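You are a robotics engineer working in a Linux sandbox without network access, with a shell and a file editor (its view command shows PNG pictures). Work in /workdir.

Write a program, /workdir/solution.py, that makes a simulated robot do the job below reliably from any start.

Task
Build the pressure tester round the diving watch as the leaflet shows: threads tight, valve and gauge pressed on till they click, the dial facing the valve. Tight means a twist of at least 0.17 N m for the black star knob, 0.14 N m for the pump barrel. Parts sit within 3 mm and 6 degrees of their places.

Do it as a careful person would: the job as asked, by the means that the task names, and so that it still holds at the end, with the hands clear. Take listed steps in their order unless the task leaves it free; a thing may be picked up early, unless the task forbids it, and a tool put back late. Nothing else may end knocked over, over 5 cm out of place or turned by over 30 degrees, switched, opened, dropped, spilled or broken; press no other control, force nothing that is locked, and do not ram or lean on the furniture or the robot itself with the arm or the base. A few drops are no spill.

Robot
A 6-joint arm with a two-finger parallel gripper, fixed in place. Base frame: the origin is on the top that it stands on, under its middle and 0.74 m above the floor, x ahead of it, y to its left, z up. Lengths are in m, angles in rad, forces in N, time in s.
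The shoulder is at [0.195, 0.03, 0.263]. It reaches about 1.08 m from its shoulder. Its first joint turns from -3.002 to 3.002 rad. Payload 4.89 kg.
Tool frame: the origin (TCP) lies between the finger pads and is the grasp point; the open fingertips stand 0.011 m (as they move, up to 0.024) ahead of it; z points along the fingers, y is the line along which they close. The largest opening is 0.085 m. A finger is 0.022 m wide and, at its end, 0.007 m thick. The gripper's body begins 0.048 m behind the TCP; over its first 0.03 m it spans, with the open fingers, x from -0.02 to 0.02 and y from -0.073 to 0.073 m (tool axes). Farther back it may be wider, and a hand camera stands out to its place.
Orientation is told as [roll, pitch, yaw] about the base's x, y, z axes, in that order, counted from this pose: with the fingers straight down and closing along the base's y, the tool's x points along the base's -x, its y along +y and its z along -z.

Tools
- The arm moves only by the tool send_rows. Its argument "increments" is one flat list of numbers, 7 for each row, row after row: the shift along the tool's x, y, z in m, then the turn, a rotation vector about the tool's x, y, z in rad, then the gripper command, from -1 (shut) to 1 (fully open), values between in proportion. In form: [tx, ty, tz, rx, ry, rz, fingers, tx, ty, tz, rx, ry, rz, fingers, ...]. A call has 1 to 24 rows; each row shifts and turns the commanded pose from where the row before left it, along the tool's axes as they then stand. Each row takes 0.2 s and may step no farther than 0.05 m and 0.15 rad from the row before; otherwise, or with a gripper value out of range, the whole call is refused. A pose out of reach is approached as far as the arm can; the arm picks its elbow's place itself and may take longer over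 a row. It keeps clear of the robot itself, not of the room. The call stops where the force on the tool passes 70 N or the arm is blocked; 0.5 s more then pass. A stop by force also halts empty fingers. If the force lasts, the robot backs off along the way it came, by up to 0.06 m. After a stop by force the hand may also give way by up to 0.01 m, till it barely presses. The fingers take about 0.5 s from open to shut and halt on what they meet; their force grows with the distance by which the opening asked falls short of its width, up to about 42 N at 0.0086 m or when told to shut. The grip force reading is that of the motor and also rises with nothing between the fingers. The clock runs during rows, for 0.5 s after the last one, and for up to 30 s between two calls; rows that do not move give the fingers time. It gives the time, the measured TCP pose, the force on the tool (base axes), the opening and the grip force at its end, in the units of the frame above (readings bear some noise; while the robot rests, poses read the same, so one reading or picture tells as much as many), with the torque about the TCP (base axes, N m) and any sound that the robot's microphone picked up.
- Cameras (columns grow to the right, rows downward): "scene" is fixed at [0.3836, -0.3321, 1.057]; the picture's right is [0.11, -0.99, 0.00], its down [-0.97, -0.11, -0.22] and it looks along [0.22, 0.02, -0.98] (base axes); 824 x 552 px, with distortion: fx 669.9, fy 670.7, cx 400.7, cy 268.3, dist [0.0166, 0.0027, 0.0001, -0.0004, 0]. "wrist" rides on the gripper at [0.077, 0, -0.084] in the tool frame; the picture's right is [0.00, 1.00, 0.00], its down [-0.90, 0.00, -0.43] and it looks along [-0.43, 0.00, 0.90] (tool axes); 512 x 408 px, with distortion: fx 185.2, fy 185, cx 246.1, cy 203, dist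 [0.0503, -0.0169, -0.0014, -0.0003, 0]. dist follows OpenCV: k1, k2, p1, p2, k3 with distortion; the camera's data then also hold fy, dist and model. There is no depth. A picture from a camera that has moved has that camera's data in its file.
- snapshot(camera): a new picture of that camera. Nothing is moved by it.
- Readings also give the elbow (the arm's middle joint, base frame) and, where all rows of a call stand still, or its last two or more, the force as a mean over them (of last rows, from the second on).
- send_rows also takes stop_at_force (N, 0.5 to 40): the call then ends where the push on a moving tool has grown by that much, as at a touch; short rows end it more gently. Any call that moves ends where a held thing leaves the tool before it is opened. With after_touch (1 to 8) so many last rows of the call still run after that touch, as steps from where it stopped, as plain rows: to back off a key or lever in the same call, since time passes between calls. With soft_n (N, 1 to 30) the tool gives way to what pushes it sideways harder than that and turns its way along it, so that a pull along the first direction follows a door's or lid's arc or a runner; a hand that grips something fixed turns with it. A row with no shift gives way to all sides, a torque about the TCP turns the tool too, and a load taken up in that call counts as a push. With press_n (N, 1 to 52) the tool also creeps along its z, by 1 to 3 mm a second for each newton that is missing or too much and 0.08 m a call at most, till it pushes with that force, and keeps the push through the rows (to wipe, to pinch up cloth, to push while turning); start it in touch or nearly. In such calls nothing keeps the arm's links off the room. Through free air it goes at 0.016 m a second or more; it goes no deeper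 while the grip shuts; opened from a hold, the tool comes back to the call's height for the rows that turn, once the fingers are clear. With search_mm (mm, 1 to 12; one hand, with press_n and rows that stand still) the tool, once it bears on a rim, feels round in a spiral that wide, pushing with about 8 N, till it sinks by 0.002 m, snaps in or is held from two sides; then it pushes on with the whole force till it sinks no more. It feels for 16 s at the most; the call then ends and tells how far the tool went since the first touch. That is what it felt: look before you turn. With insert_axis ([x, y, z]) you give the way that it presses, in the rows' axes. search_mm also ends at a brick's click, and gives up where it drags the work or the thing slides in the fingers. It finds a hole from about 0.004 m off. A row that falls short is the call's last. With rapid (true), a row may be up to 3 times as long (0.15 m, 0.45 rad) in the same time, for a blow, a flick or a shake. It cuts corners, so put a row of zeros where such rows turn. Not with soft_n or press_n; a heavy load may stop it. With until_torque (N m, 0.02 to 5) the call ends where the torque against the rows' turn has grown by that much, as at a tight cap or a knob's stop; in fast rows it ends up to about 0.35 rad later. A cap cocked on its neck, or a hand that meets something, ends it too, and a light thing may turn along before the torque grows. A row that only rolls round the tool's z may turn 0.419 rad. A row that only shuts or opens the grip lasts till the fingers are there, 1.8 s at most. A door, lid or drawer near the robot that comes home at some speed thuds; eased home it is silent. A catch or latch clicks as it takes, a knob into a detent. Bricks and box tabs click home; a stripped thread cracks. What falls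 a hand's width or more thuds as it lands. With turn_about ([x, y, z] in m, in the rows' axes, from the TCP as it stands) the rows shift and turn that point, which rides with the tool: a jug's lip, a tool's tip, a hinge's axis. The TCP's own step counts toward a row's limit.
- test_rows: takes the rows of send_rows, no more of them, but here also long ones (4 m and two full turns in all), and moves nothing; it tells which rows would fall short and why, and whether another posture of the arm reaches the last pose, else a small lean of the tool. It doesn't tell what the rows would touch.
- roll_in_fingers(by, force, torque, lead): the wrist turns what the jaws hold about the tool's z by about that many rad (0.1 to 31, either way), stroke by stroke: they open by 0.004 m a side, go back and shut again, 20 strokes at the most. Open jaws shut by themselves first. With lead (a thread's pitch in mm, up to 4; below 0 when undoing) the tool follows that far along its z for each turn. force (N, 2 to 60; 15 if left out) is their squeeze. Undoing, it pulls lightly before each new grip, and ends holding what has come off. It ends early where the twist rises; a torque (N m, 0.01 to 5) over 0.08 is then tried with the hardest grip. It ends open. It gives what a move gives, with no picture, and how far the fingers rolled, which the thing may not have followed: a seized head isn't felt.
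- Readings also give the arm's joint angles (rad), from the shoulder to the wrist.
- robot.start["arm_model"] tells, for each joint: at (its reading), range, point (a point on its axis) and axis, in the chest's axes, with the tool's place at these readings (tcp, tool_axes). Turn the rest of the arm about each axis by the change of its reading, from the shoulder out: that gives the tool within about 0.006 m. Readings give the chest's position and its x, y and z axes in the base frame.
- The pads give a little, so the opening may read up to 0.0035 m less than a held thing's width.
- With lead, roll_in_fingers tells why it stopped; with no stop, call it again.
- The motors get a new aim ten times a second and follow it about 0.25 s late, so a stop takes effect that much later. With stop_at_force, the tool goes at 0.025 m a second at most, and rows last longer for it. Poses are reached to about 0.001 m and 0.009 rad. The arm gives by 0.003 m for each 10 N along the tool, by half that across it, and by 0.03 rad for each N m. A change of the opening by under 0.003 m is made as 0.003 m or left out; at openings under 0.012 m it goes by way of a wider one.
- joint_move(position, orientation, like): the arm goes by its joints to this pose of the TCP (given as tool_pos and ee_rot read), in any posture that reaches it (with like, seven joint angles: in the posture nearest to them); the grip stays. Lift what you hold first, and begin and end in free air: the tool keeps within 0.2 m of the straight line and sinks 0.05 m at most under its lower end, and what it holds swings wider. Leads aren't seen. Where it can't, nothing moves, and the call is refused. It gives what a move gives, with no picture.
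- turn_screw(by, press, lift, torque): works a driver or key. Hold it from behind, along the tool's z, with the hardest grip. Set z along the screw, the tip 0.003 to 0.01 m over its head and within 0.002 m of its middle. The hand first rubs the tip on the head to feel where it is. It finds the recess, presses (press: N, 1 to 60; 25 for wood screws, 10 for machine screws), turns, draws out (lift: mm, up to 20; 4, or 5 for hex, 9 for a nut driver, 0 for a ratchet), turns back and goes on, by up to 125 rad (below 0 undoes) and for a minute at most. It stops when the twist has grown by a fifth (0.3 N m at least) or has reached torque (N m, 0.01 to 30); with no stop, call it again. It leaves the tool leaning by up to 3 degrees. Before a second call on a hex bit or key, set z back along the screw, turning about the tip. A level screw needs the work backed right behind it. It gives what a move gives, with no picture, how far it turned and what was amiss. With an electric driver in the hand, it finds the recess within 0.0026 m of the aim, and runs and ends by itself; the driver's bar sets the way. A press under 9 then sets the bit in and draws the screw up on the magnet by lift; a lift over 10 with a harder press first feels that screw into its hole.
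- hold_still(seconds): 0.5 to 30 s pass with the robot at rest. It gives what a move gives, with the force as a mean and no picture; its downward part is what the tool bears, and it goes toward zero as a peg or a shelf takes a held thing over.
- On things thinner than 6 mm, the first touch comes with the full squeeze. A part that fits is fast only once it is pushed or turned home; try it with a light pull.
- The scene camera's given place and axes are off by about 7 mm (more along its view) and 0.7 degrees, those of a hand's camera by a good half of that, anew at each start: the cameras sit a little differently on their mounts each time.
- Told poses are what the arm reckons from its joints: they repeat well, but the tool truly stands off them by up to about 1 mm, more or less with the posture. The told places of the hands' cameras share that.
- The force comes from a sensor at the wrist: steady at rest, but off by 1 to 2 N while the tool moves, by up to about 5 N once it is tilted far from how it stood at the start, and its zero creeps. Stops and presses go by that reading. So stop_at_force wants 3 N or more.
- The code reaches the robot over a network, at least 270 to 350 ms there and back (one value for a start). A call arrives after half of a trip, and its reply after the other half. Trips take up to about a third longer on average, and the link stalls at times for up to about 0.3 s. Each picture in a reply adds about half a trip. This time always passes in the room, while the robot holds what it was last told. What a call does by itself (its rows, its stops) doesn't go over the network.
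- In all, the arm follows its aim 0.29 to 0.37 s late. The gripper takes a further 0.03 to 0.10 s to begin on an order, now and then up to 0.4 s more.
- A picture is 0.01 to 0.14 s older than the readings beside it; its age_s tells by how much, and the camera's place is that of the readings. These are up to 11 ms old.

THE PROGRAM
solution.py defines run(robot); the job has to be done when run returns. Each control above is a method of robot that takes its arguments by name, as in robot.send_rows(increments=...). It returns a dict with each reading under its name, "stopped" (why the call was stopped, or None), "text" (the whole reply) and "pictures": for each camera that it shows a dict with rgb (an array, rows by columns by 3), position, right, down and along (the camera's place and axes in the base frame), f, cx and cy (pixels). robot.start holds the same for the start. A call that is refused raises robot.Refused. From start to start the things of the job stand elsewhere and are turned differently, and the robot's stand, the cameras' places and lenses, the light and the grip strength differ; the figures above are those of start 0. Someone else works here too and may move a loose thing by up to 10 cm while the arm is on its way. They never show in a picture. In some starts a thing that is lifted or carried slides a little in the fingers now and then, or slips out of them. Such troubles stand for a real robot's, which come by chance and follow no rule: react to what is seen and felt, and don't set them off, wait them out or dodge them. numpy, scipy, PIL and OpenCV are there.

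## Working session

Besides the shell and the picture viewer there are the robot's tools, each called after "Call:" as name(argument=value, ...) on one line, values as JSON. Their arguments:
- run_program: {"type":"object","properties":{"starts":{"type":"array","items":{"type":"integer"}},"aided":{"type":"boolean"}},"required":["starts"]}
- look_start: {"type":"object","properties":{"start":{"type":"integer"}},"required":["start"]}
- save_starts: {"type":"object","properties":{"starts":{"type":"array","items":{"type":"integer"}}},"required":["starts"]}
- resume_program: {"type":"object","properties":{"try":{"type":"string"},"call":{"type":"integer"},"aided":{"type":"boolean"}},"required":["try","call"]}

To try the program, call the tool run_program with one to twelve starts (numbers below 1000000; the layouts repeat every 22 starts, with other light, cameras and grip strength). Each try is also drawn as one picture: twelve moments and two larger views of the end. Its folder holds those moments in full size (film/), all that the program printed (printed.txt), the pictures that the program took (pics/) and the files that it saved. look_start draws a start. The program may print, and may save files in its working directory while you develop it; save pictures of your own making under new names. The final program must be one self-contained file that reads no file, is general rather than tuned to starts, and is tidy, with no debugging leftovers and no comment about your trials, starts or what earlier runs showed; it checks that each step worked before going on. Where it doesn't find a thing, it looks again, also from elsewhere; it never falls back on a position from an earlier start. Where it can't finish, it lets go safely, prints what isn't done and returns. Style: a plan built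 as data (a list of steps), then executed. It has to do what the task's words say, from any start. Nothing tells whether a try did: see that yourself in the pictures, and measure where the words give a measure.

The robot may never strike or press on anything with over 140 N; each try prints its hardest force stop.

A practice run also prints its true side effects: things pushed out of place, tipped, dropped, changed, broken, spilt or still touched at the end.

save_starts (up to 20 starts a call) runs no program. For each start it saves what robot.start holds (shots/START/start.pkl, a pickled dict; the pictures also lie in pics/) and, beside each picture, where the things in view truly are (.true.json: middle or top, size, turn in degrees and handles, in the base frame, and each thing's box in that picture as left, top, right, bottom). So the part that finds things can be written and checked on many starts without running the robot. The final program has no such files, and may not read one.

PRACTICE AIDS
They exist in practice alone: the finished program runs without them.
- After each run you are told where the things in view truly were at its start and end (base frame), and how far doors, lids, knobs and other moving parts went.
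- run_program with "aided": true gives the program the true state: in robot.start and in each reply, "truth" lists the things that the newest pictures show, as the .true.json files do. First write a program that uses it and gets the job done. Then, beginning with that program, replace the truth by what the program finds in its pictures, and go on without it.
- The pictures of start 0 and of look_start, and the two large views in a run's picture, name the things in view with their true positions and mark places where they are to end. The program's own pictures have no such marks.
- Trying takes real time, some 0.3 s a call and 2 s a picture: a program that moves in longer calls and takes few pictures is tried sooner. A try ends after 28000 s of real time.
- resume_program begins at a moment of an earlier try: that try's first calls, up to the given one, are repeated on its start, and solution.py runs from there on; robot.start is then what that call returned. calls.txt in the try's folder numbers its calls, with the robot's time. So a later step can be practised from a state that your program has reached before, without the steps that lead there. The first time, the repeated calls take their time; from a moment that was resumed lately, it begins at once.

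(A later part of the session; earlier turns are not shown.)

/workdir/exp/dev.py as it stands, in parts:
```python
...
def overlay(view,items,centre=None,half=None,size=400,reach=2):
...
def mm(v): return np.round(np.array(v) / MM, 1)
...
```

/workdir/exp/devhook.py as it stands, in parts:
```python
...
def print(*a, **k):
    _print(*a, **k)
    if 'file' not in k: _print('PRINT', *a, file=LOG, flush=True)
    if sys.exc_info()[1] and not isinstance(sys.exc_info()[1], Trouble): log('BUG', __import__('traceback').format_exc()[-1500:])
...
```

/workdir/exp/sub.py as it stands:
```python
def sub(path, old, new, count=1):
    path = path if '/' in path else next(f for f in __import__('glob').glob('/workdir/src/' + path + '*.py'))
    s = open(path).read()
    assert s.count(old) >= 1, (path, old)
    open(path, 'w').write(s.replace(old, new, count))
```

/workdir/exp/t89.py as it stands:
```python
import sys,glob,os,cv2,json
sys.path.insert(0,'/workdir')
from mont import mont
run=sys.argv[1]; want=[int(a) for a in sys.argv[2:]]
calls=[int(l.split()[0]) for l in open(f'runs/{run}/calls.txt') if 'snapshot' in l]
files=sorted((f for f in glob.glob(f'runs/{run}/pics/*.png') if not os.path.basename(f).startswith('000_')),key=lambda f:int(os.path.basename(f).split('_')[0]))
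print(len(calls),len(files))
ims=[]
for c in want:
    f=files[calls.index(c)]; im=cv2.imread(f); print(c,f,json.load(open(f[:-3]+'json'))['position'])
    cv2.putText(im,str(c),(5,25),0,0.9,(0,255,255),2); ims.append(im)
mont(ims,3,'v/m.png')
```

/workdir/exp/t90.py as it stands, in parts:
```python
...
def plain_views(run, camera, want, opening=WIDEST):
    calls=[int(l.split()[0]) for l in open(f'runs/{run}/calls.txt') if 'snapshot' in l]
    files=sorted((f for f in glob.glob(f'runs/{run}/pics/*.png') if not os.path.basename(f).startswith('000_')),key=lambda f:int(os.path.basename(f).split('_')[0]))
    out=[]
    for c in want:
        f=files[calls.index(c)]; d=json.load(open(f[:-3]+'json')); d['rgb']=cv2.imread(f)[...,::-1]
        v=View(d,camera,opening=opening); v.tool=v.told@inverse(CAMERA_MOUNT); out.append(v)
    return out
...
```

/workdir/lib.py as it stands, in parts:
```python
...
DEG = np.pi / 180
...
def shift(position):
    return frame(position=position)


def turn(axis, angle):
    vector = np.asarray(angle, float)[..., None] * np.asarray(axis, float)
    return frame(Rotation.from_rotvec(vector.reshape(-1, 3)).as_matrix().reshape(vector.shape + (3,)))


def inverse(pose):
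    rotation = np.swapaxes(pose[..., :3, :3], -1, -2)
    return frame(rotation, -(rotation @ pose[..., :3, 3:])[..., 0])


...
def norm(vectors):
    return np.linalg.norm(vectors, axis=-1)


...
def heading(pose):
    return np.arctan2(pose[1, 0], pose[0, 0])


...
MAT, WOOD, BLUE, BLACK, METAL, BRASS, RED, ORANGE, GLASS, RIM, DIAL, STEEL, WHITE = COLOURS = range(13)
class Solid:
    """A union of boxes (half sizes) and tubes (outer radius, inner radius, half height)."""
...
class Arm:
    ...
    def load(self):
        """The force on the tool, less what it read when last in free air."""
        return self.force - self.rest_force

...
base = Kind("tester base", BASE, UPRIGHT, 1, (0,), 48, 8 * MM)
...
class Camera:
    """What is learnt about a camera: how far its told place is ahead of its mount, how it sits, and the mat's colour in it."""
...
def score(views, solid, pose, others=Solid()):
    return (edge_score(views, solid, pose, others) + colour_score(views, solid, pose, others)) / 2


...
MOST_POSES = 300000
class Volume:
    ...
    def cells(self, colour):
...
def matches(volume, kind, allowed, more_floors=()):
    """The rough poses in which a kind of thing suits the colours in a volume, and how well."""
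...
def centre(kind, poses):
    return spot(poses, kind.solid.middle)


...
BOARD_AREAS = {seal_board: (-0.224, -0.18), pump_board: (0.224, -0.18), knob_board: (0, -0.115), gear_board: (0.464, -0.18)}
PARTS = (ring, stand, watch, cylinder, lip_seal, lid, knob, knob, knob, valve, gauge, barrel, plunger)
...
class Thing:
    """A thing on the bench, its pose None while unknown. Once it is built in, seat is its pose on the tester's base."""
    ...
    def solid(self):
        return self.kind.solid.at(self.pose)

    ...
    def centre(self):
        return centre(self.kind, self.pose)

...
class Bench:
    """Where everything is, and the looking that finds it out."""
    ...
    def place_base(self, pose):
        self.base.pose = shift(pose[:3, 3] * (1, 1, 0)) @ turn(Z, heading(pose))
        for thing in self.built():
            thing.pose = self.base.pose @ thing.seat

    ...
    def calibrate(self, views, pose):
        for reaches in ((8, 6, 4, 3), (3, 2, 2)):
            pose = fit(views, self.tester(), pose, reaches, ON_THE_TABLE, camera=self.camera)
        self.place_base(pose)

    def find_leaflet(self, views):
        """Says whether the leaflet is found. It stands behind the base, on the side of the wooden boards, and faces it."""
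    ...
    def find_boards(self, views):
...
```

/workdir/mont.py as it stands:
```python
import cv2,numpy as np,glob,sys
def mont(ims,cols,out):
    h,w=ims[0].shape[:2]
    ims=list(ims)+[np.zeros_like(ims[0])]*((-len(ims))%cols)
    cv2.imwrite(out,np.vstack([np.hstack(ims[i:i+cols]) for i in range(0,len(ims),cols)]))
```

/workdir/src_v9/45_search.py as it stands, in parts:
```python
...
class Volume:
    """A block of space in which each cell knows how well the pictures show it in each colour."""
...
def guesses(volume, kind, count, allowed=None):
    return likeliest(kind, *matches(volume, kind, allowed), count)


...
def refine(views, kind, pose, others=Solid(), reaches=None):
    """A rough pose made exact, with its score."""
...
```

```bash
cd /workdir && python3 exp/t89.py 043_start310 924 939 941 946 964 982 1016 1118 1137 >/dev/null; awk '$1>=924 && $1<=1000' runs/043_start310/calls.txt | awk '{printf "%s:%s%s ", $1, $2, ($4=="snapshot"?"S":($4=="test_rows"?"T":""))}'
```

```text
924:1938.8S 925:1944.9 926:1950.3 927:1950.7S 928:1952.8 929:1954.2 930:1955.6 931:1957.0 932:1958.7 933:1959.9 934:1962.1 935:1963.6 936:1964.8 937:1966.2 938:1967.9 939:1968.3S 940:1973.3 941:1973.6S 942:1977.6 943:1978.0S 944:1981.5 945:1985.5 946:1985.9S 947:1987.9 948:1989.3 949:1990.7 950:1992.1 951:1994.2 952:1996.4 953:1998.1 954:1999.3 955:2000.9 956:2003.8 957:2004.1S 958:2009.2 959:2009.6S 960:2014.0 961:2014.4S 962:2018.2 963:2021.9 964:2022.2S 965:2024.3 966:2025.7 967:2027.1 968:2028.5 969:2030.4 970:2032.6 971:2034.0 972:2035.2 973:2036.8 974:2039.7 975:2040.0S 976:2045.1 977:2045.4S 978:2049.5 979:2049.8S 980:2053.9 981:2057.5 982:2057.9S 983:2059.9 984:2061.3 985:2063.1 986:2065.3 987:2066.7 988:2067.9 989:2069.5 990:2072.6 991:2073.0S 992:2077.9 993:2078.3S 994:2082.7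 995:2083.1S 996:2087.4 997:2091.4 998:2091.8S 999:2093.8 1000:2095.3 
```

View /workdir/v/m.png

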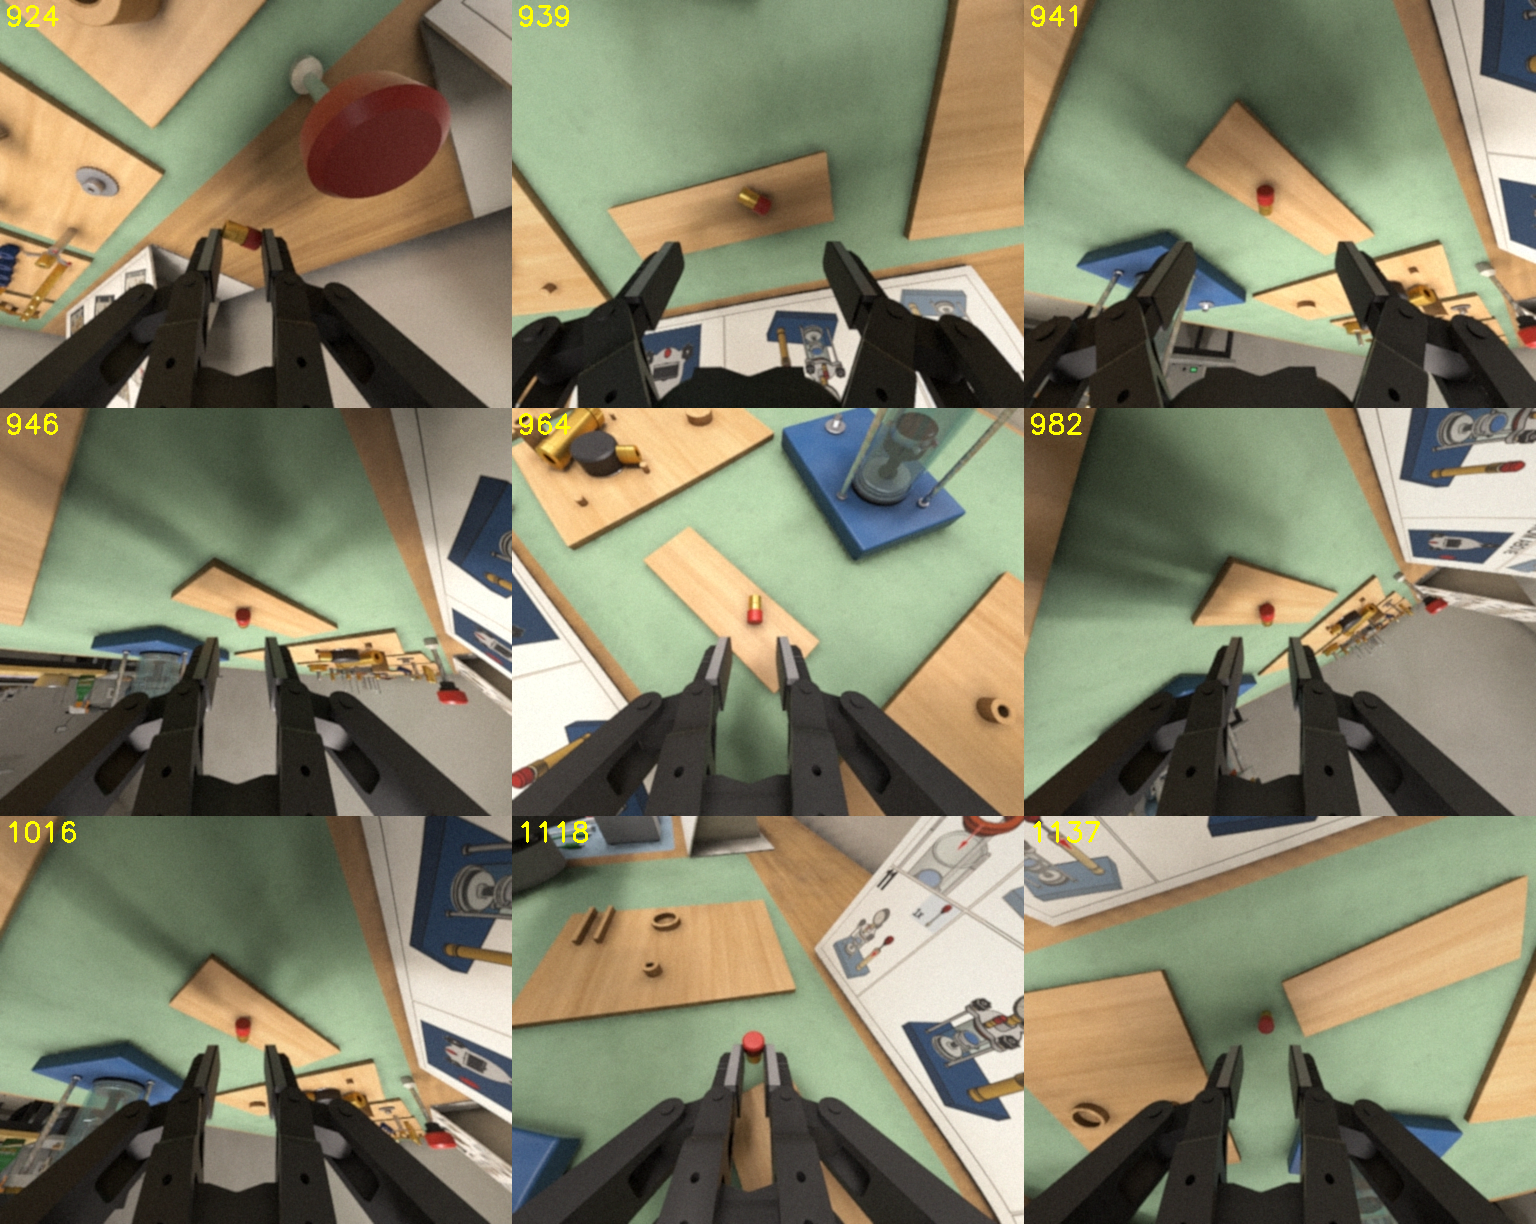

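```bash
cd /workdir && cat lib.py | head -20; cat > exp/t91.py <<'E'
from dev import *
from t90 import plain_views
import json,sys
run='043_start310'
calls=[l.split() for l in open(f'runs/{run}/calls.txt')]
snaps=[int(c[0]) for c in calls if c[3]=='snapshot']
files=sorted((f for f in glob.glob(f'runs/{run}/pics/*.json') if not os.path.basename(f).startswith('000_')),key=lambda f:int(os.path.basename(f).split('_')[0]))
print([(c,calls[c-1][1],os.path.basename(f)[-10:-5]) for c,f in zip(snaps,files)][:32])
def fresh(run,base_mid,yaw,first,last):
    d=json.load(open(f'runs/{run}/pics/000_wrist.json'))
    bench=Bench.__new__(Bench); bench.camera=Camera(0.0)
    bench.base,bench.gears=Thing(base),Solid(); bench.boards=[Thing(k) for k in BOARD_AREAS]; bench.parts=[Thing(k) for k in PARTS]
    bench.frame,bench.room,bench.held,bench.surveys=None,Solid(),None,0
    bench.place_base(shift(np.array([*base_mid,0]))@turn(Z,yaw*DEG)@shift([-0.0303,0.0024,0]))
    return bench
print(json.load(open(f'runs/{run}/pics/000_wrist.json')))
E
python3 exp/t91.py; sed -n 1,60p src/40_view.py
```

```text
"""Builds the pressure tester round the diving watch, in the leaflet's order.

Every thing is modelled as a union of tubes and boxes. The same models serve to find the things in
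the pictures, to choose grips and to keep the hand clear. Lengths are in m, but the tables of shapes
are in mm. Poses are 4 x 4 matrices in the robot's base frame.
"""
import heapq
import itertools
from collections import Counter
from dataclasses import dataclass, field, replace
from functools import cached_property, lru_cache

import cv2
import numpy as np
from scipy import ndimage
from scipy.linalg import block_diag
from scipy.spatial.transform import Rotation

MM = 0.001
DEG = np.pi / 180
[(1, '0.3', 'scene'), (3, '4.8', 'wrist'), (5, '10.0', 'wrist'), (8, '19.6', 'wrist'), (10, '23.2', 'wrist'), (12, '29.4', 'wrist'), (14, '35.5', 'wrist'), (16, '38.7', 'wrist'), (18, '41.5', 'wrist'), (20, '44.5', 'wrist'), (22, '47.3', 'wrist'), (24, '50.3', 'wrist'), (26, '54.0', 'wrist'), (28, '57.0', 'wrist'), (30, '59.8', 'wrist'), (32, '62.5', 'wrist'), (34, '65.3', 'wrist'), (36, '68.1', 'wrist'), (38, '71.1', 'wrist'), (40, '73.9', 'wrist'), (42, '76.8', 'wrist'), (44, '109.6', 'wrist'), (46, '115.4', 'wrist'), (48, '118.3', 'wrist'), (51, '127.0', 'wrist'), (53, '132.5', 'wrist'), (55, '138.7', 'wrist'), (58, '148.9', 'wrist'), (62, '162.2', 'wrist'), (73, '179.2', 'wrist'), (76, '188.2', 'wrist'), (80, '197.8', 'wrist')]
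{'position': [0.5405, 0.0713, 0.4294], 'right': [-0.0, 1.0, 0.0014], 'down': [0.9024, -0.0006, 0.431], 'along': [0.431, 0.0014, -0.9024], 'f': 185.2, 'cx': 246.1, 'cy': 203.0, 'fy': 185.0, 'dist': [0.0503, -0.0169, -0.0014, -0.0003, 0], 'model': 'radial', 'age_s': 0.042}
# ---------------------------------------------------------------- pictures

# Shades of each colour: log(red / green), log(blue / green) and log brightness, then the spread of each.
SHADES = [(MAT, -.14, -.18, .1, .02, .02, .25), (MAT, -.13, -.19, -.4, .03, .03, .3),
          (WOOD, .17, -.27, .1, .025, .035, .25), (WOOD, .2, -.32, -.5, .04, .06, .35),
          (NOTHING, -.06, -.21, 0, .035, .02, .3), (NOTHING, .02, -.235, 0, .035, .022, .3),
          (NOTHING, .09, -.255, 0, .035, .025, .3),
          (BLUE, -.19, .23, -.15, .06, .05, .25), (BLUE, -.16, .13, -.7, .06, .07, .3), (BLUE, -.1, .13, .15, .04, .04, .15),
          (BLACK, .02, -.01, -.95, .045, .05, .3), (BLACK, .02, 0, -.45, .03, .035, .2),
          (BLACK, .09, -.12, -.65, .04, .05, .2), (BLACK, -.05, -.08, -.65, .035, .04, .2),
          (METAL, .01, 0, .25, .03, .035, .3), (METAL, .02, -.03, -.3, .06, .06, .3),
          (BRASS, .22, -.64, -.25, .08, .08, .35), (BRASS, .1, -.45, .2, .05, .11, .25), (BRASS, .03, -.15, .5, .03, .1, .1),
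          (RED, .85, -.1, -.45, .14, .07, .35), (RED, .55, -.12, -.3, .15, .06, .4),
          (ORANGE, .61, -.38, -.2, .05, .04, .25), (ORANGE, .6, -.37, -.9, .08, .07, .3),
          (GLASS, -.19, -.13, -.1, .025, .025, .2), (GLASS, -.1, -.125, -.1, .035, .028, .2),
          (GLASS, -.02, -.145, -.1, .035, .028, .2), (GLASS, .06, -.18, -.1, .035, .025, .2),
          (GLASS, -.13, -.055, .07, .025, .03, .14), (GLASS, -.075, -.04, .07, .025, .03, .14),
          (GLASS, -.03, -.085, .05, .03, .025, .14),
          (RIM, -.135, -.096, 0, .025, .022, .15), (RIM, -.054, -.04, .1, .035, .03, .2),
          (RIM, -.01, -.105, 0, .035, .022, .15), (RIM, .07, -.155, 0, .028, .022, .15),
          (DIAL, -.13, .15, -.5, .07, .07, .35), (DIAL, -.03, .04, .1, .04, .04, .35),
          (STEEL, -.03, -.02, -.2, .12, .14, .35),
          (WHITE, .03, -.04, .4, .03, .04, .25), (WHITE, .04, -.08, -.05, .05, .05, .25)]
SHADE_LOW, SHADE_STEP, SHADE_COUNT = np.array([-.6, -1.1, -2]), np.array([.02, .02, .1]), (90, 90, 28)
MAT_COLOUR = np.array([0.85, 1, 0.81])
WHITE_LEVEL = 25000


@lru_cache(None)
def likeness_table():
    """For every shade, how well it fits each colour: from -1 to 1, stored as 0 to 200."""
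    axes = [low + step * (np.arange(count) + 0.5) for low, step, count in zip(SHADE_LOW, SHADE_STEP, SHADE_COUNT)]
    density, count = np.zeros((len(COLOURS) + 1,) + SHADE_COUNT, np.float32), np.zeros(len(COLOURS) + 1, np.float32)
    for colour, *numbers in SHADES:
        bells = [np.exp(-0.5 * ((axis - mean) / width) ** 2) / width for axis, mean, width in zip(axes, numbers, numbers[3:])]
        density[colour] += np.einsum("i,j,k->ijk", *bells)
        count[colour] += 1
    density = density.reshape(len(count), -1).T / count
    share = np.full(len(count), 0.03, np.float32)
    share[[MAT, WOOD, NOTHING, RIM]] = 0.12, 0.12, 0.12, 0
    odds = np.log((density[:, :-1] + 1) / (density @ share + 1.5)[:, None])
    return np.round(np.clip(odds, -2, 2) * 50 + 100).astype(np.uint8)


def shade_index(samples):
    logs = np.log(samples.astype(np.float32) / WHITE_LEVEL + 0.15)
    shades = (logs[..., 0] - logs[..., 1], logs[..., 2] - logs[..., 1], logs.mean(-1))
    return np.ravel_multi_index([((s - low) / step).astype(int) for s, low, step in zip(shades, SHADE_LOW, SHADE_STEP)],
                                SHADE_COUNT, mode="clip")


def likeness(samples, colours):
    return likeness_table()[shade_index(samples), colours] / 100 - 1


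@dataclass(eq=False)
class Camera:
    """What is learnt about a camera: how far its told place is ahead of its mount, how it sits, and the mat's colour in it."""
    ahead: float = 0
    error: np.ndarray = field(default_factory=frame)
```

```bash
cd /workdir && cat src/45_search.py && cat > exp/off.py <<'E'
"""offline bench from the pictures of a plain run"""
from dev import *
from t90 import plain_views
import json
def snaps_of(run):
    return [int(l.split()[0]) for l in open(f'runs/{run}/calls.txt') if 'snapshot' in l]
def fresh(run,base_mid,yaw,tool_z=0.3455):
    bench=Bench.__new__(Bench); bench.camera=Camera(0.0)
    bench.base,bench.gears=Thing(base),Solid(); bench.boards=[Thing(k) for k in BOARD_AREAS]; bench.parts=[Thing(k) for k in PARTS]
    bench.frame,bench.room,bench.held,bench.surveys=None,Solid(),None,0
    bench.place_base(shift(np.array([*base_mid,0]))@turn(Z,yaw*DEG)@shift([-0.0303,0.0024,0]))
    V=plain_views(run,bench.camera,snaps_of(run)[1:21])
    bench.calibrate(V[:5],bench.base.pose); bench.find_leaflet(V[:5]); bench.calibrate(V,bench.base.pose); bench.find_leaflet(V)
    return bench,V
E
cat > exp/t91.py <<'E'
from off import *
run='043_start310'
bench,V=fresh(run,(0.518,-0.301),-69)
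bench.find_boards(V)
for b in bench.boards: print(b.kind.name, None if b.pose is None else (mm(b.centre), heading(b.pose)/DEG, score(V,b.kind.solid,b.pose)))
volume = Volume(V, bench.frame, (-0.58, -0.55, 0.008), (0.68, 0.09, 0.008), 0.008)
board=bench.boards[2]
def in_its_area(poses, _):
    local = inverse(bench.frame) @ poses
    return (norm(local[:, :2, 3] - BOARD_AREAS[board.kind]) < 0.14) & (local[:, 0, 0] > 0.6)
for p in guesses(volume,board.kind,4,in_its_area):
    q,e=refine(V,board.kind,p,reaches=(8,5,3,2)); print(mm(p[:3,3]),heading(p)/DEG,round(q,2),mm(e[:3,3]),heading(e)/DEG)
W=plain_views(run,bench.camera,[939,941,943,957,959,961])
mont([overlay(v,[(board.kind.solid,board.pose)]) for v in W],3,'v/m.png')
E
python3 exp/t91.py
```

```text
# ---------------------------------------------------------------- searching the pictures

MOST_POSES = 300000


class Volume:
    """A block of space in which each cell knows how well the pictures show it in each colour."""

    def __init__(self, views, origin, low, high, grain, masked=Solid()):
        self.views, self.grain = views, grain
        self.corner = origin @ shift(low)
        self.shape = tuple(np.ceil((np.array(high) - low) / grain).astype(int)[::-1] + 1)
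        self.shades = [shade_index(view.image).astype(np.int32) for view in views]
        self.planes = [self.warps(view, masked) for view in views]
        self.known = {}

    def warps(self, view, masked):
        """For each level of cells: the map from cells to pixels, and how well the camera sees each cell."""
        to_camera = (inverse(view.pose) @ self.corner)[:3] * ([self.grain] * 3 + [1])
        to_pixels = np.array([[view.focal, 0, view.middle[0]], [0, view.focal, view.middle[1]], [0, 0, 1]]) @ to_camera
        depth = to_camera[2, 0] * np.arange(self.shape[2]) + to_camera[2, 1] * np.arange(self.shape[1])[:, None]
        hidden = masked.cast(view.eye, view.rays(view.grid()))[1] != NOTHING
        depths, planes = np.where(ndimage.binary_dilation(hidden), 0, view.free_depths()), []
        for level in range(self.shape[0]):
            warp = np.stack([to_pixels[:, 0], to_pixels[:, 1], to_pixels[:, 2] * level + to_pixels[:, 3]], 1)
            free = self.warped(depths, np.diag([0.5, 0.5, 1]) @ warp)
            away = depth + warp[2, 2]
            sharpness = np.where((away > 0.02) & (away < free), np.minimum(view.focal / away, 1500) ** 2 / 1e4, 0)
            planes.append((warp, sharpness.astype(np.uint8)))
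        return planes

    def warped(self, image, warp):
        return cv2.warpPerspective(image, warp, self.shape[:0:-1], flags=cv2.INTER_LINEAR | cv2.WARP_INVERSE_MAP)

    def places(self, colour):
        """The middles of the lowest level's cells that have a colour."""
        return apply(self.corner, np.argwhere(self.cells(colour)[:1] > 30)[:, ::-1] * self.grain)

    def cells(self, colour):
        if colour not in self.known:
            total, count = np.zeros((2,) + self.shape, np.float32)
            for shades, planes in zip(self.shades, self.planes):
                image = np.take(likeness_table()[:, colour], shades) / np.float32(100) - 1
                for level, (warp, seen) in enumerate(planes):
                    total[level] += self.warped(image, warp) * seen
                    count[level] += seen
            self.known[colour] = np.round(100 * total / (count + 5)).astype(np.int8)
        return self.known[colour]


@lru_cache(None)
def patterns(kind):
    """For each way that a kind of thing may lie: its pose, and points on it and round it with colours and weights."""
    found, random = [], np.random.default_rng(0)
    for up in kind.ups:
        pose = swing(up, Z) @ shift(-kind.solid.middle)
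        pose = shift(-Z * kind.solid.at(pose).bounds()[0][:, 2].min()) @ pose
        solid = kind.solid.at(pose)
        reach = np.abs(solid.bounds())[..., :2].max() + 2.5 * kind.grain
        grid = np.stack(np.meshgrid(*[np.linspace(-reach, reach, 48)] * 2, solid.middle[2:]), -1)[:, :, 0]
        points, colours = [], []
        for way in -tilts(Z, 25)[::-2]:
            depth, piece = solid.cast(grid - way, np.broadcast_to(way, grid.shape))
            hit = piece != NOTHING
            points.extend(grid[hit] + (depth[hit, None] - 1) * way)
            colours.extend(solid.colours[piece[hit]])
        gap, nearest = ndimage.distance_transform_edt(~hit, return_indices=True)
        rim = np.abs(gap * 2 * reach / 47 - 1.6 * kind.grain) < 0.6 * kind.grain
        points, colours = np.array(points)[np.not_equal(colours, STEEL)], np.array(colours)[np.not_equal(colours, STEEL)]
        on, off = random.permutation(len(points))[:90], random.permutation(rim.sum())[:45]
        anchor = np.argmax([np.sum(colours[norm(points - point) < 1.5 * kind.grain] == colour) * np.mean(colours == colour)
                            for point, colour in zip(points[on], colours[on])])
        on[[0, anchor]] = on[[anchor, 0]]
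        halo = (grid + Z * (1 - depth[tuple(nearest)])[..., None])[rim][off]
        weights = np.bincount(colours[on])[colours[on]] ** -0.35
        found.append((pose, np.vstack([points[on], halo]), np.append(colours[on], solid.colours[piece[tuple(nearest)]][rim][off]),
                      np.append(0.65 * weights / weights.sum(), np.full(len(off), -0.35 / len(off)))))
    return found


def matches(volume, kind, allowed, more_floors=()):
    """The rough poses in which a kind of thing suits the colours in a volume, and how well."""
    found, shape = [], np.array(volume.shape[::-1])
    ways_to_lie = list(itertools.product(patterns(kind), kind.floors + more_floors))
    for (pose, points, colours, weights), floor in ways_to_lie:
        angles = round_about(1 if kind.folds != 1 and abs(pose[2, 2]) > 0.99 else kind.turns)
        pose, points = shift(Z * floor * MM) @ pose, points + Z * (floor * MM - volume.corner[2, 3])
        offsets = np.round(apply(turn(Z, angles), points) / volume.grain).astype(int)
        offsets[..., 2] = np.clip(offsets[..., 2], 0, shape[2] - 1)
        anchors = np.argwhere(volume.cells(colours[0])[offsets[0, 0, 2]] > 0)[:, ::-1]
        turned = np.repeat(np.arange(len(angles)), len(anchors))
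        places = (anchors - offsets[:, :1, :2]).reshape(-1, 2)
        total = np.zeros(len(places))
        for number, (colour, weight) in enumerate(zip(colours, weights)):
            x, y = np.clip(places + offsets[turned, number, :2], 0, shape[:2] - 1).T
            total += volume.cells(colour)[offsets[0, number, 2], y, x] * (weight / 100)
            if number in (5, 15, 40):
                keep = total > (-0.25 if number < 40 else 0) * weights[:number + 1].sum()
                places, turned, total = places[keep], turned[keep], total[keep]
        best = np.argsort(-total)[:min(np.sum(total > 0), 3000)]
        table = volume.corner @ shift(-Z * volume.corner[2, 3])
        poses = table @ shift(np.pad(places[best] * volume.grain, ((0, 0), (0, 1)))) @ turn(Z, angles)[turned[best]] @ pose
        keep = np.flatnonzero(allowed(poses, floor) if allowed else np.ones(len(poses)))[:MOST_POSES // len(ways_to_lie)]
        found.append((total[best][keep], poses[keep]))
    return [np.concatenate(column) for column in zip(*found)]


def likeliest(kind, totals, poses, count):
    """The best of the poses that differ from each other."""
    best = []
    while len(best) < count and len(totals):
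        best.append(poses[totals.argmax()])
        keep = ~alike(kind, poses, best[-1])
        totals, poses = totals[keep], poses[keep]
    return best


def guesses(volume, kind, count, allowed=None):
    return likeliest(kind, *matches(volume, kind, allowed), count)


def centre(kind, poses):
    return spot(poses, kind.solid.middle)


def alike(kind, poses, pose, angle=35 * DEG):
    """Whether poses are much the same as a pose."""
    near = norm(centre(kind, poses) - centre(kind, pose)) < 8 * kind.solid.spacing
    near &= poses[..., :3, 2] @ pose[:3, 2] > np.cos(angle)
    return near & (poses[..., :3, 0] @ pose[:3, 0] > np.cos(angle)) if kind.folds == 1 else near


def best_views(views, point, count, radius=0.02):
    """The views that show the space round a point largest."""
    probes = point + radius * np.vstack([np.zeros(3), X, -X, Y, -Y])
    merit = [view.sees(probes).mean() ** 2 * view.focal / norm(point - view.eye) for view in views]
    return [views[i] for i in np.argsort(merit)[::-1][:count] if merit[i] > 0]


def refine(views, kind, pose, others=Solid(), reaches=None):
    """A rough pose made exact, with its score."""
    known = spread_of((15, 15, 0.5), (0.1, 0.1, 8)) if kind.ups is UPRIGHT else LOOSE
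    centred = kind.solid.centred
    reaches = reaches or (10, 7) * (kind.name == cylinder.name) + (5, 3, 2, 2)
    results = []
    for angle in (0, np.pi / kind.folds) if kind.folds > 1 else (0,):
        start = pose @ turn(Z, angle) @ shift(kind.solid.middle)
        fitted = fit(views, centred, start, reaches, known, others)
        results.append((score(views, centred, fitted, others) + kind.faintness, fitted @ shift(-kind.solid.middle)))
    return max(results, key=lambda result: result[0])
seal board (array([444.3, -11.1,   9. ]), np.float64(-50.04050243169406), np.float64(0.7047080032458392))
pump board (array([ 784.4, -369.8,   21.6]), np.float64(-51.009489372250194), np.float64(0.5200282883067263))
knob board None
gear board (array([ 955.8, -524.5,    3.5]), np.float64(-44.81591893473221), np.float64(0.5976727919808473))Traceback (most recent call last):
  File "/workdir/exp/t91.py", line 14, in <module>
    mont([overlay(v,[(board.kind.solid,board.pose)]) for v in W],3,'v/m.png')
          ~~~~~~~^^^^^^^^^^^^^^^^^^^^^^^^^^^^^^^^^^^
  File "/workdir/exp/dev.py", line 17, in overlay
    s,p=items[0]; lo,hi=s.at(p).bounds(); centre=(lo.min(0)+hi.max(0))/2; half=half or norm(hi.max(0)-lo.min(0))*0.6
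                        ~~~~^^^
  File "/workdir/lib.py", line 145, in at
    return Solid(pose @ self.poses, self.sizes, self.boxes, self.colours)
                 ~~~~~^~~~~~~~~~~~
ValueError: matmul: Input operand 0 does not have enough dimensions (has 0, gufunc core with signature (n?,k),(k,m?)->(n?,m?) requires 1)
```

View /workdir/v/m.png

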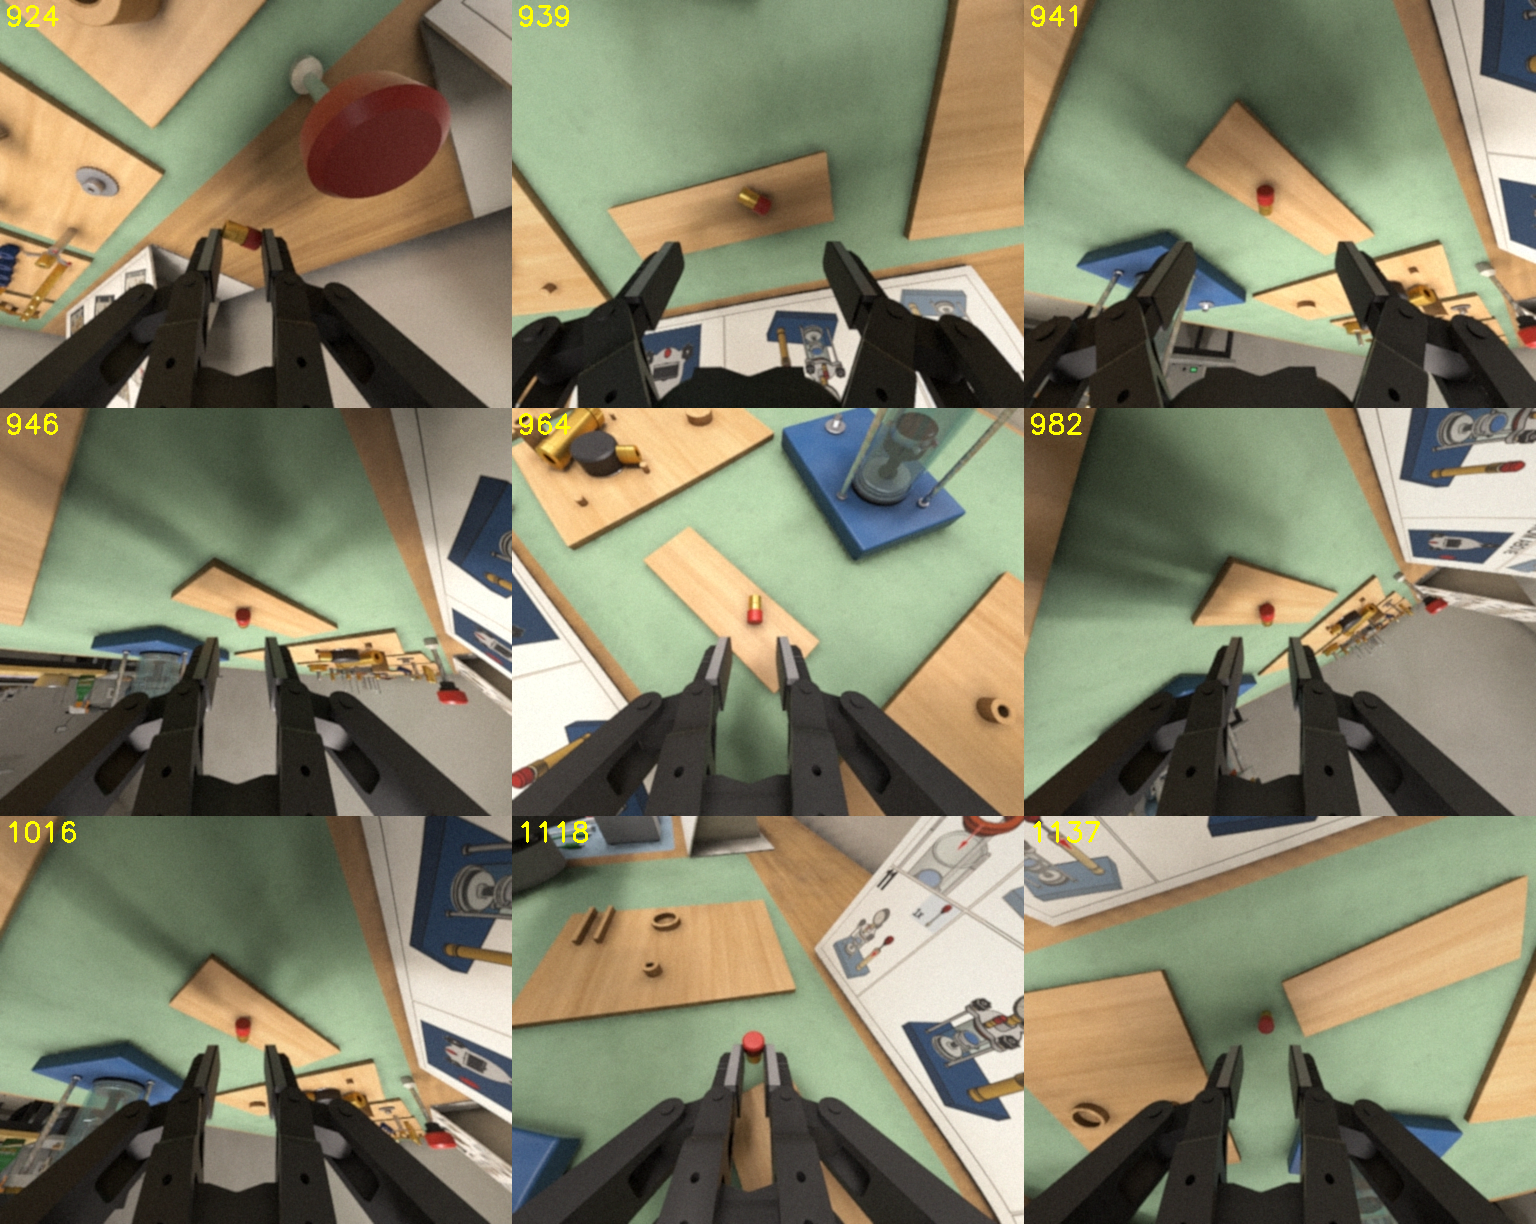

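```bash
cd /workdir && cat > exp/t91.py <<'E'
from off import *
run='043_start310'
bench,V=fresh(run,(0.518,-0.301),-69)
volume = Volume(V, bench.frame, (-0.58, -0.55, 0.008), (0.68, 0.09, 0.008), 0.008)
T,P=matches(volume,knob_board,None)
local=inverse(bench.frame)@P
print(len(T),T.max(),T.min())
d=norm(local[:,:2,3]-BOARD_AREAS[knob_board]); print('near',np.sum(d<0.14), local[d<0.14][:,0,0][:20], T[d<0.14][:20])
print(st(inverse(bench.frame)@shift((0.709,-0.162,0))@turn(Z,-36*DEG)))
im=np.clip(volume.cells(WOOD)[0].astype(int)+100,0,255).astype(np.uint8)[::-1]
cv2.imwrite('v/m.png',cv2.resize(im,None,fx=6,fy=6,interpolation=0))
E
python3 exp/t91.py
```

```text
3000 0.6934777777777777 0.45369444444444407
near 0 [] []
[ 35.2 -95.7  -3.1] [0.  0.  8.9]
```

View /workdir/v/m.png

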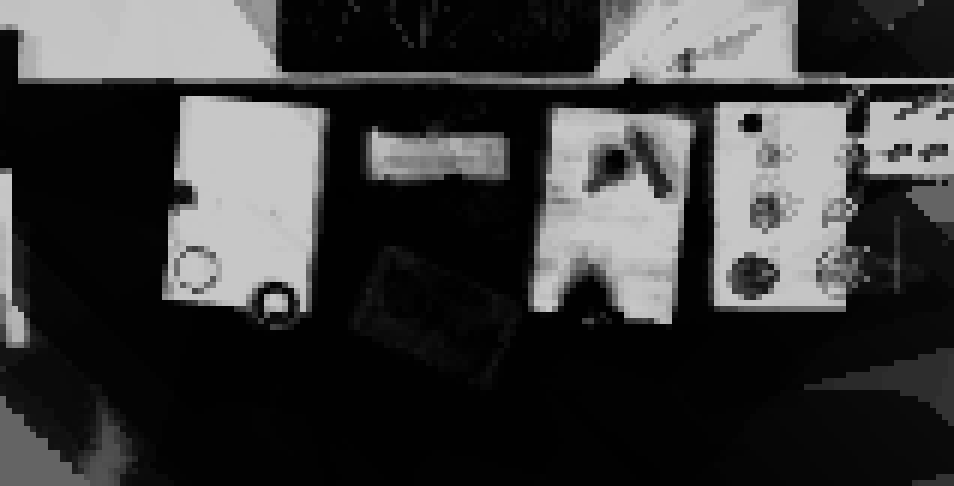

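```bash
cd /workdir && cat exp/sub.py build.py && cat > exp/p83.py <<'E'
from exp.sub import sub
sub('45', """        best = np.argsort(-total)[:min(np.sum(total > 0), 3000)]
""", """        best = np.argsort(-total)[:min(np.sum(total > 0), 3000 if len(ways_to_lie) > 1 else MOST_POSES)]
""")
E
python3 -m exp.p83 && python3 build.py >/dev/null; cat > exp/t92.py <<'E'
from off import *
import sys
B={'043_start310':((0.518,-0.301),-69),'043_start311':((0.244,-0.589),-89),'043_start312':((0.242,0.578),45),'043_start313':((0.237,-0.48),-90),
'043_start314':((0.139,-0.562),-167),'043_start315':((0.578,-0.243),-45),'043_start316':((0.536,-0.287),-159),'043_start317':((0.782,0.241),0),'043_start318':((0.237,-0.48),-90),'043_start319':((0.237,-0.48),-90)}
if __name__=='__main__':
  for run,(mid,yaw) in B.items():
    bench,V=fresh(run,mid,yaw); t=time.time()
    bench.find_boards(V)
    print(run,f'{time.time()-t:.1f}s',' | '.join(b.kind.name[:4]+(' None' if b.pose is None else f" {mm(b.centre[:2]).round()} {heading(b.pose)/DEG:.0f} q{score(V,b.kind.solid,b.pose):.2f}") for b in bench.boards),flush=True)
E
python3 exp/t92.py
```

```text
def sub(path, old, new, count=1):
    path = path if '/' in path else next(f for f in __import__('glob').glob('/workdir/src/' + path + '*.py'))
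    s = open(path).read()
    assert s.count(old) >= 1, (path, old)
    open(path, 'w').write(s.replace(old, new, count))
import glob,sys
src='\n\n'.join(open(f).read().rstrip('\n')+'\n' for f in sorted(glob.glob('/workdir/src/*.py')))
open('/workdir/lib.py','w').write(src)
open('/workdir/solution.py','w').write(src+''.join('\n\n'+open(f).read() for f in sys.argv[1:]))
043_start310 4.5s seal [444. -11.] -50 q0.70 | pump [ 784. -370.] -51 q0.52 | knob [ 672. -149.] -45 q0.48 | gear [ 956. -524.] -45 q0.60
043_start311 4.8s seal [ 306. -355.] -90 q0.68 | pump [ 306. -804.] -90 q0.69 | knob [ 370. -579.] -90 q0.62 | gear [  306. -1042.] -90 q0.62
043_start312 4.2s seal [ 44. 411.] 58 q0.69 | pump [336. 789.] 44 q0.78 | knob [128. 657.] 46 q0.70 | gear [521. 952.] 45 q0.72
043_start313 4.2s seal [ 319. -211.] -92 q0.75 | pump [ 310. -720.] -89 q0.72 | knob [ 371. -481.] -90 q0.85 | gear [ 306. -946.] -90 q0.68
043_start314 4.2s seal [ 227. -338.] -83 q0.66 | pump [ 266. -797.] -90 q0.72 | knob [ 370. -581.] -90 q0.78 | gear [  304. -1043.] -90 q0.65
043_start315 4.5s seal [402. -31.] -32 q0.69 | pump [ 751. -388.] -45 q0.38 | knob [ 658. -152.] -47 q0.76 | gear [ 953. -522.] -45 q0.70
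043_start316 4.2s seal [402. -32.] -70 q0.65 | pump [ 740. -381.] -47 q0.76 | knob [ 674. -149.] -35 q0.76 | gear [ 953. -522.] -45 q0.69
043_start317 4.5s seal [556. 304.] -0 q0.76 | pump [1019.  315.] -3 q0.70 | knob [781. 369.] 0 q0.75 | gear [1245.  304.] -0 q0.64
043_start318 4.7s seal [ 306. -255.] -90 q0.74 | pump [ 306. -703.] -90 q0.75 | knob [ 356. -492.] -88 q0.72 | gear [ 306. -944.] -90 q0.67
043_start319 4.4s seal [ 322. -220.] -94 q0.71 | pump [ 255. -715.] -88 q0.74 | knob [ 364. -442.] -86 q0.75 | gear [ 303. -944.] -90 q0.67
```

```bash
cd /workdir && cat > exp/t91.py <<'E'
from off import *
from t92 import B
run='043_start315'
bench,V=fresh(run,*B[run])
volume = Volume(V, bench.frame, (-0.58, -0.55, 0.008), (0.68, 0.09, 0.008), 0.008)
board=bench.boards[1]
print('spacing',[b.kind.solid.spacing for b in bench.boards], st(inverse(bench.frame)@shift((0.784,-0.353,0))@turn(Z,-45*DEG)))
def in_its_area(poses, _):
    local = inverse(bench.frame) @ poses
    return (norm(local[:, :2, 3] - BOARD_AREAS[board.kind]) < 0.14) & (local[:, 0, 0] > 0.6)
for p in guesses(volume,board.kind,8,in_its_area)+[shift((0.784,-0.353,0))@turn(Z,-45*DEG)]:
    q,e=refine(V,board.kind,p,reaches=(8,5,3,2)); print(mm(p[:3,3]),heading(p)/DEG,round(q,2),mm(e[:3,3]),heading(e)/DEG)
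im=np.clip(volume.cells(WOOD)[0].astype(int)+100,0,255).astype(np.uint8)[::-1]
cv2.imwrite('v/m.png',cv2.resize(im,None,fx=6,fy=6,interpolation=0))
E
python3 exp/t91.py
```

```text
spacing [np.float64(0.005659047819397025), np.float64(0.005697571607467713), np.float64(0.003161942089567388), np.float64(0.005485435260760991)] [ 225.2 -177.3   -3. ] [0.  0.1 0.4]
[ 799.6 -352.7    1.4] -60.40546994889617 0.29 [ 798.1 -354.3    2.4] -56.8888378134403
[ 748.5 -380.7    1.4] -50.40544585501869 0.38 [ 750.9 -387.7   -0.4] -44.705509368284474
[ 828.2 -313.3    1.4] -50.40544585501869 0.38 [ 824.9 -313.2   -0.2] -45.04337914370181
[ 714.3 -414.4    1.5] -45.40543552542915 0.33 [ 718.1 -420.9   -0.5] -44.538420078475376
[ 742.9 -363.6    1.4] -95.40555051964603 0.17 [ 744.9 -366.2    1.5] -96.19534315600461
[ 794.1 -335.7    1.4] 4.594557705496904 0.12 [ 796.3 -336.7    1.9] 5.593204357534627
[ 765.9 -318.6    1.3] -60.40546994889617 0.2 [ 774.5 -321.6    3. ] -61.535701844380895
[ 714.2 -425.7    1.5] 4.594557705496904 0.17 [ 719.5 -427.8    1.7] 5.263741349802761
[ 784. -353.    0.] -45.00000000000001 0.7 [ 784.6 -353.6   -0.3] -44.98395203379528
```

View /workdir/v/m.png

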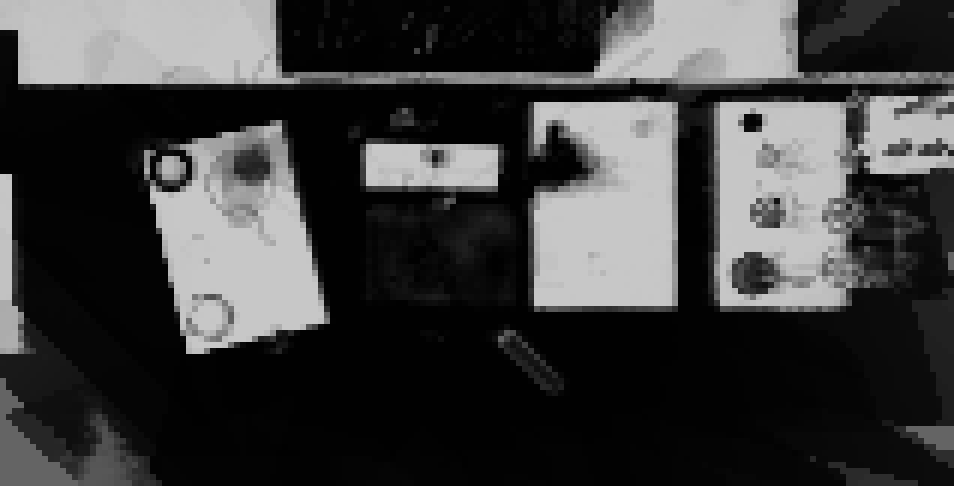

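```bash
cd /workdir && cat > exp/p84.py <<'E'
from exp.sub import sub
sub('45', """3000 if len(ways_to_lie) > 1 else MOST_POSES)]""", """MOST_POSES if is_board else 3000)]""")
sub('45', """    \"\"\"The rough poses in which a kind of thing suits the colours in a volume, and how well.\"\"\"
    found, shape = [], np.array(volume.shape[::-1])
""", """    \"\"\"The rough poses in which a kind of thing suits the colours in a volume, and how well.

    Boards are sought more widely, since parts may cover them and their neighbours look like them.
    \"\"\"
    found, shape, is_board = [], np.array(volume.shape[::-1]), kind.solid.colours[0] == WOOD
""")
sub('45', """        anchors = np.argwhere(volume.cells(colours[0])[offsets[0, 0, 2]] > 0)[:, ::-1]
""", """        level = volume.cells(colours[0])[offsets[0, 0, 2]]
        anchors = np.argwhere(ndimage.maximum_filter(level, 13 if is_board else 1) > 0)[:, ::-1]
""")
E
python3 -m exp.p84 && python3 build.py >/dev/null; python3 exp/t92.py; ls runs | tr '\n' ' ' | cut -c1-3000
```

```text
043_start310 5.3s seal [444. -11.] -50 q0.70 | pump [ 784. -370.] -51 q0.52 | knob [ 672. -149.] -45 q0.48 | gear [ 956. -524.] -45 q0.60
043_start311 5.8s seal [ 306. -355.] -90 q0.68 | pump [ 306. -804.] -90 q0.69 | knob [ 370. -579.] -90 q0.62 | gear [  306. -1042.] -90 q0.62
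043_start312 4.9s seal [ 44. 411.] 58 q0.69 | pump [336. 789.] 44 q0.78 | knob [128. 657.] 46 q0.70 | gear [521. 952.] 45 q0.72
043_start313 5.2s seal [ 319. -211.] -92 q0.75 | pump [ 310. -720.] -89 q0.72 | knob [ 371. -481.] -90 q0.85 | gear [ 306. -946.] -90 q0.68
043_start314 4.9s seal [ 227. -338.] -83 q0.66 | pump [ 266. -797.] -90 q0.72 | knob [ 370. -581.] -90 q0.78 | gear [  304. -1043.] -90 q0.65
043_start315 5.1s seal [402. -31.] -32 q0.69 | pump [ 785. -354.] -45 q0.70 | knob [ 658. -152.] -47 q0.76 | gear [ 953. -522.] -45 q0.70
043_start316 5.0s seal [402. -32.] -70 q0.65 | pump [ 740. -381.] -47 q0.76 | knob [ 674. -149.] -35 q0.76 | gear [ 953. -522.] -45 q0.69
043_start317 5.6s seal [556. 304.] -0 q0.76 | pump [1019.  315.] -3 q0.70 | knob [781. 369.] 0 q0.75 | gear [1245.  304.] -0 q0.64
043_start318 5.5s seal [ 306. -255.] -90 q0.74 | pump [ 306. -703.] -90 q0.75 | knob [ 356. -492.] -88 q0.72 | gear [ 306. -944.] -90 q0.67
043_start319 5.6s seal [ 322. -220.] -94 q0.71 | pump [ 255. -715.] -88 q0.74 | knob [ 364. -442.] -86 q0.75 | gear [ 303. -944.] -90 q0.67
003_start12 004_start12 005_start12 005_start20 005_start4 006_start12 007_start36 008_start1 008_start10 008_start12 008_start34 008_start5 008_start56 009_start0 009_start1 009_start10 009_start2 009_start3 009_start4 009_start5 009_start6 009_start7 009_start8 009_start9 010_start16 011_start16 012_start12 013_start12 014_start12 014_start16 015_start12 016_start12 017_start11 017_start14 017_start17 018_start11 018_start14 018_start17 018_start3 019_start0 019_start1 019_start11 019_start13 019_start2 019_start3 019_start4 019_start5 019_start6 019_start7 019_start8 019_start9 020_start10 020_start12 020_start15 020_start16 020_start18 020_start19 020_start2 020_start20 020_start21 020_start3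 021_start22 021_start25 021_start28 021_start29 021_start31 021_start33 021_start35 021_start39 021_start40 021_start58 022_start1 022_start10 022_start12 022_start16 022_start3 022_start4 023_start44 023_start45 023_start48 023_start49 023_start50 023_start51 023_start52 023_start53 023_start55 023_start57 024_start117 024_start73 024_start79 024_start95 028_start117 028_start73 028_start95 029_start134 029_start135 029_start139 029_start142 029_start144 029_start146 029_start147 029_start148 029_start149 029_start150 030_start132 030_start133 030_start136 030_start137 030_start138 030_start140 030_start141 030_start151 030_start152 030_start153 031_start132 031_start133 031_start136 031_start137 032_start132 032_start133 032_start136 032_start137 033_start154 033_start155 033_start158 033_start159 033_start160 033_start162 033_start163 033_start165 033_start167 033_start173 034_start300 034_start301 034_start302 034_start303 034_start304 034_start305 034_start306 034_start307 034_start308 034_start309 035_start306 035_start307 036_start306 037_start306 038_start306 039_start306 040_start306 041_start307 042_start159 042_start303 042_start306 042_start307 043_start310 043_start311 043_start312 043_start313 043_start314 043_start315 043_start316 043_start317 043_start318 043_start319 044_start317 045_start314 
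```

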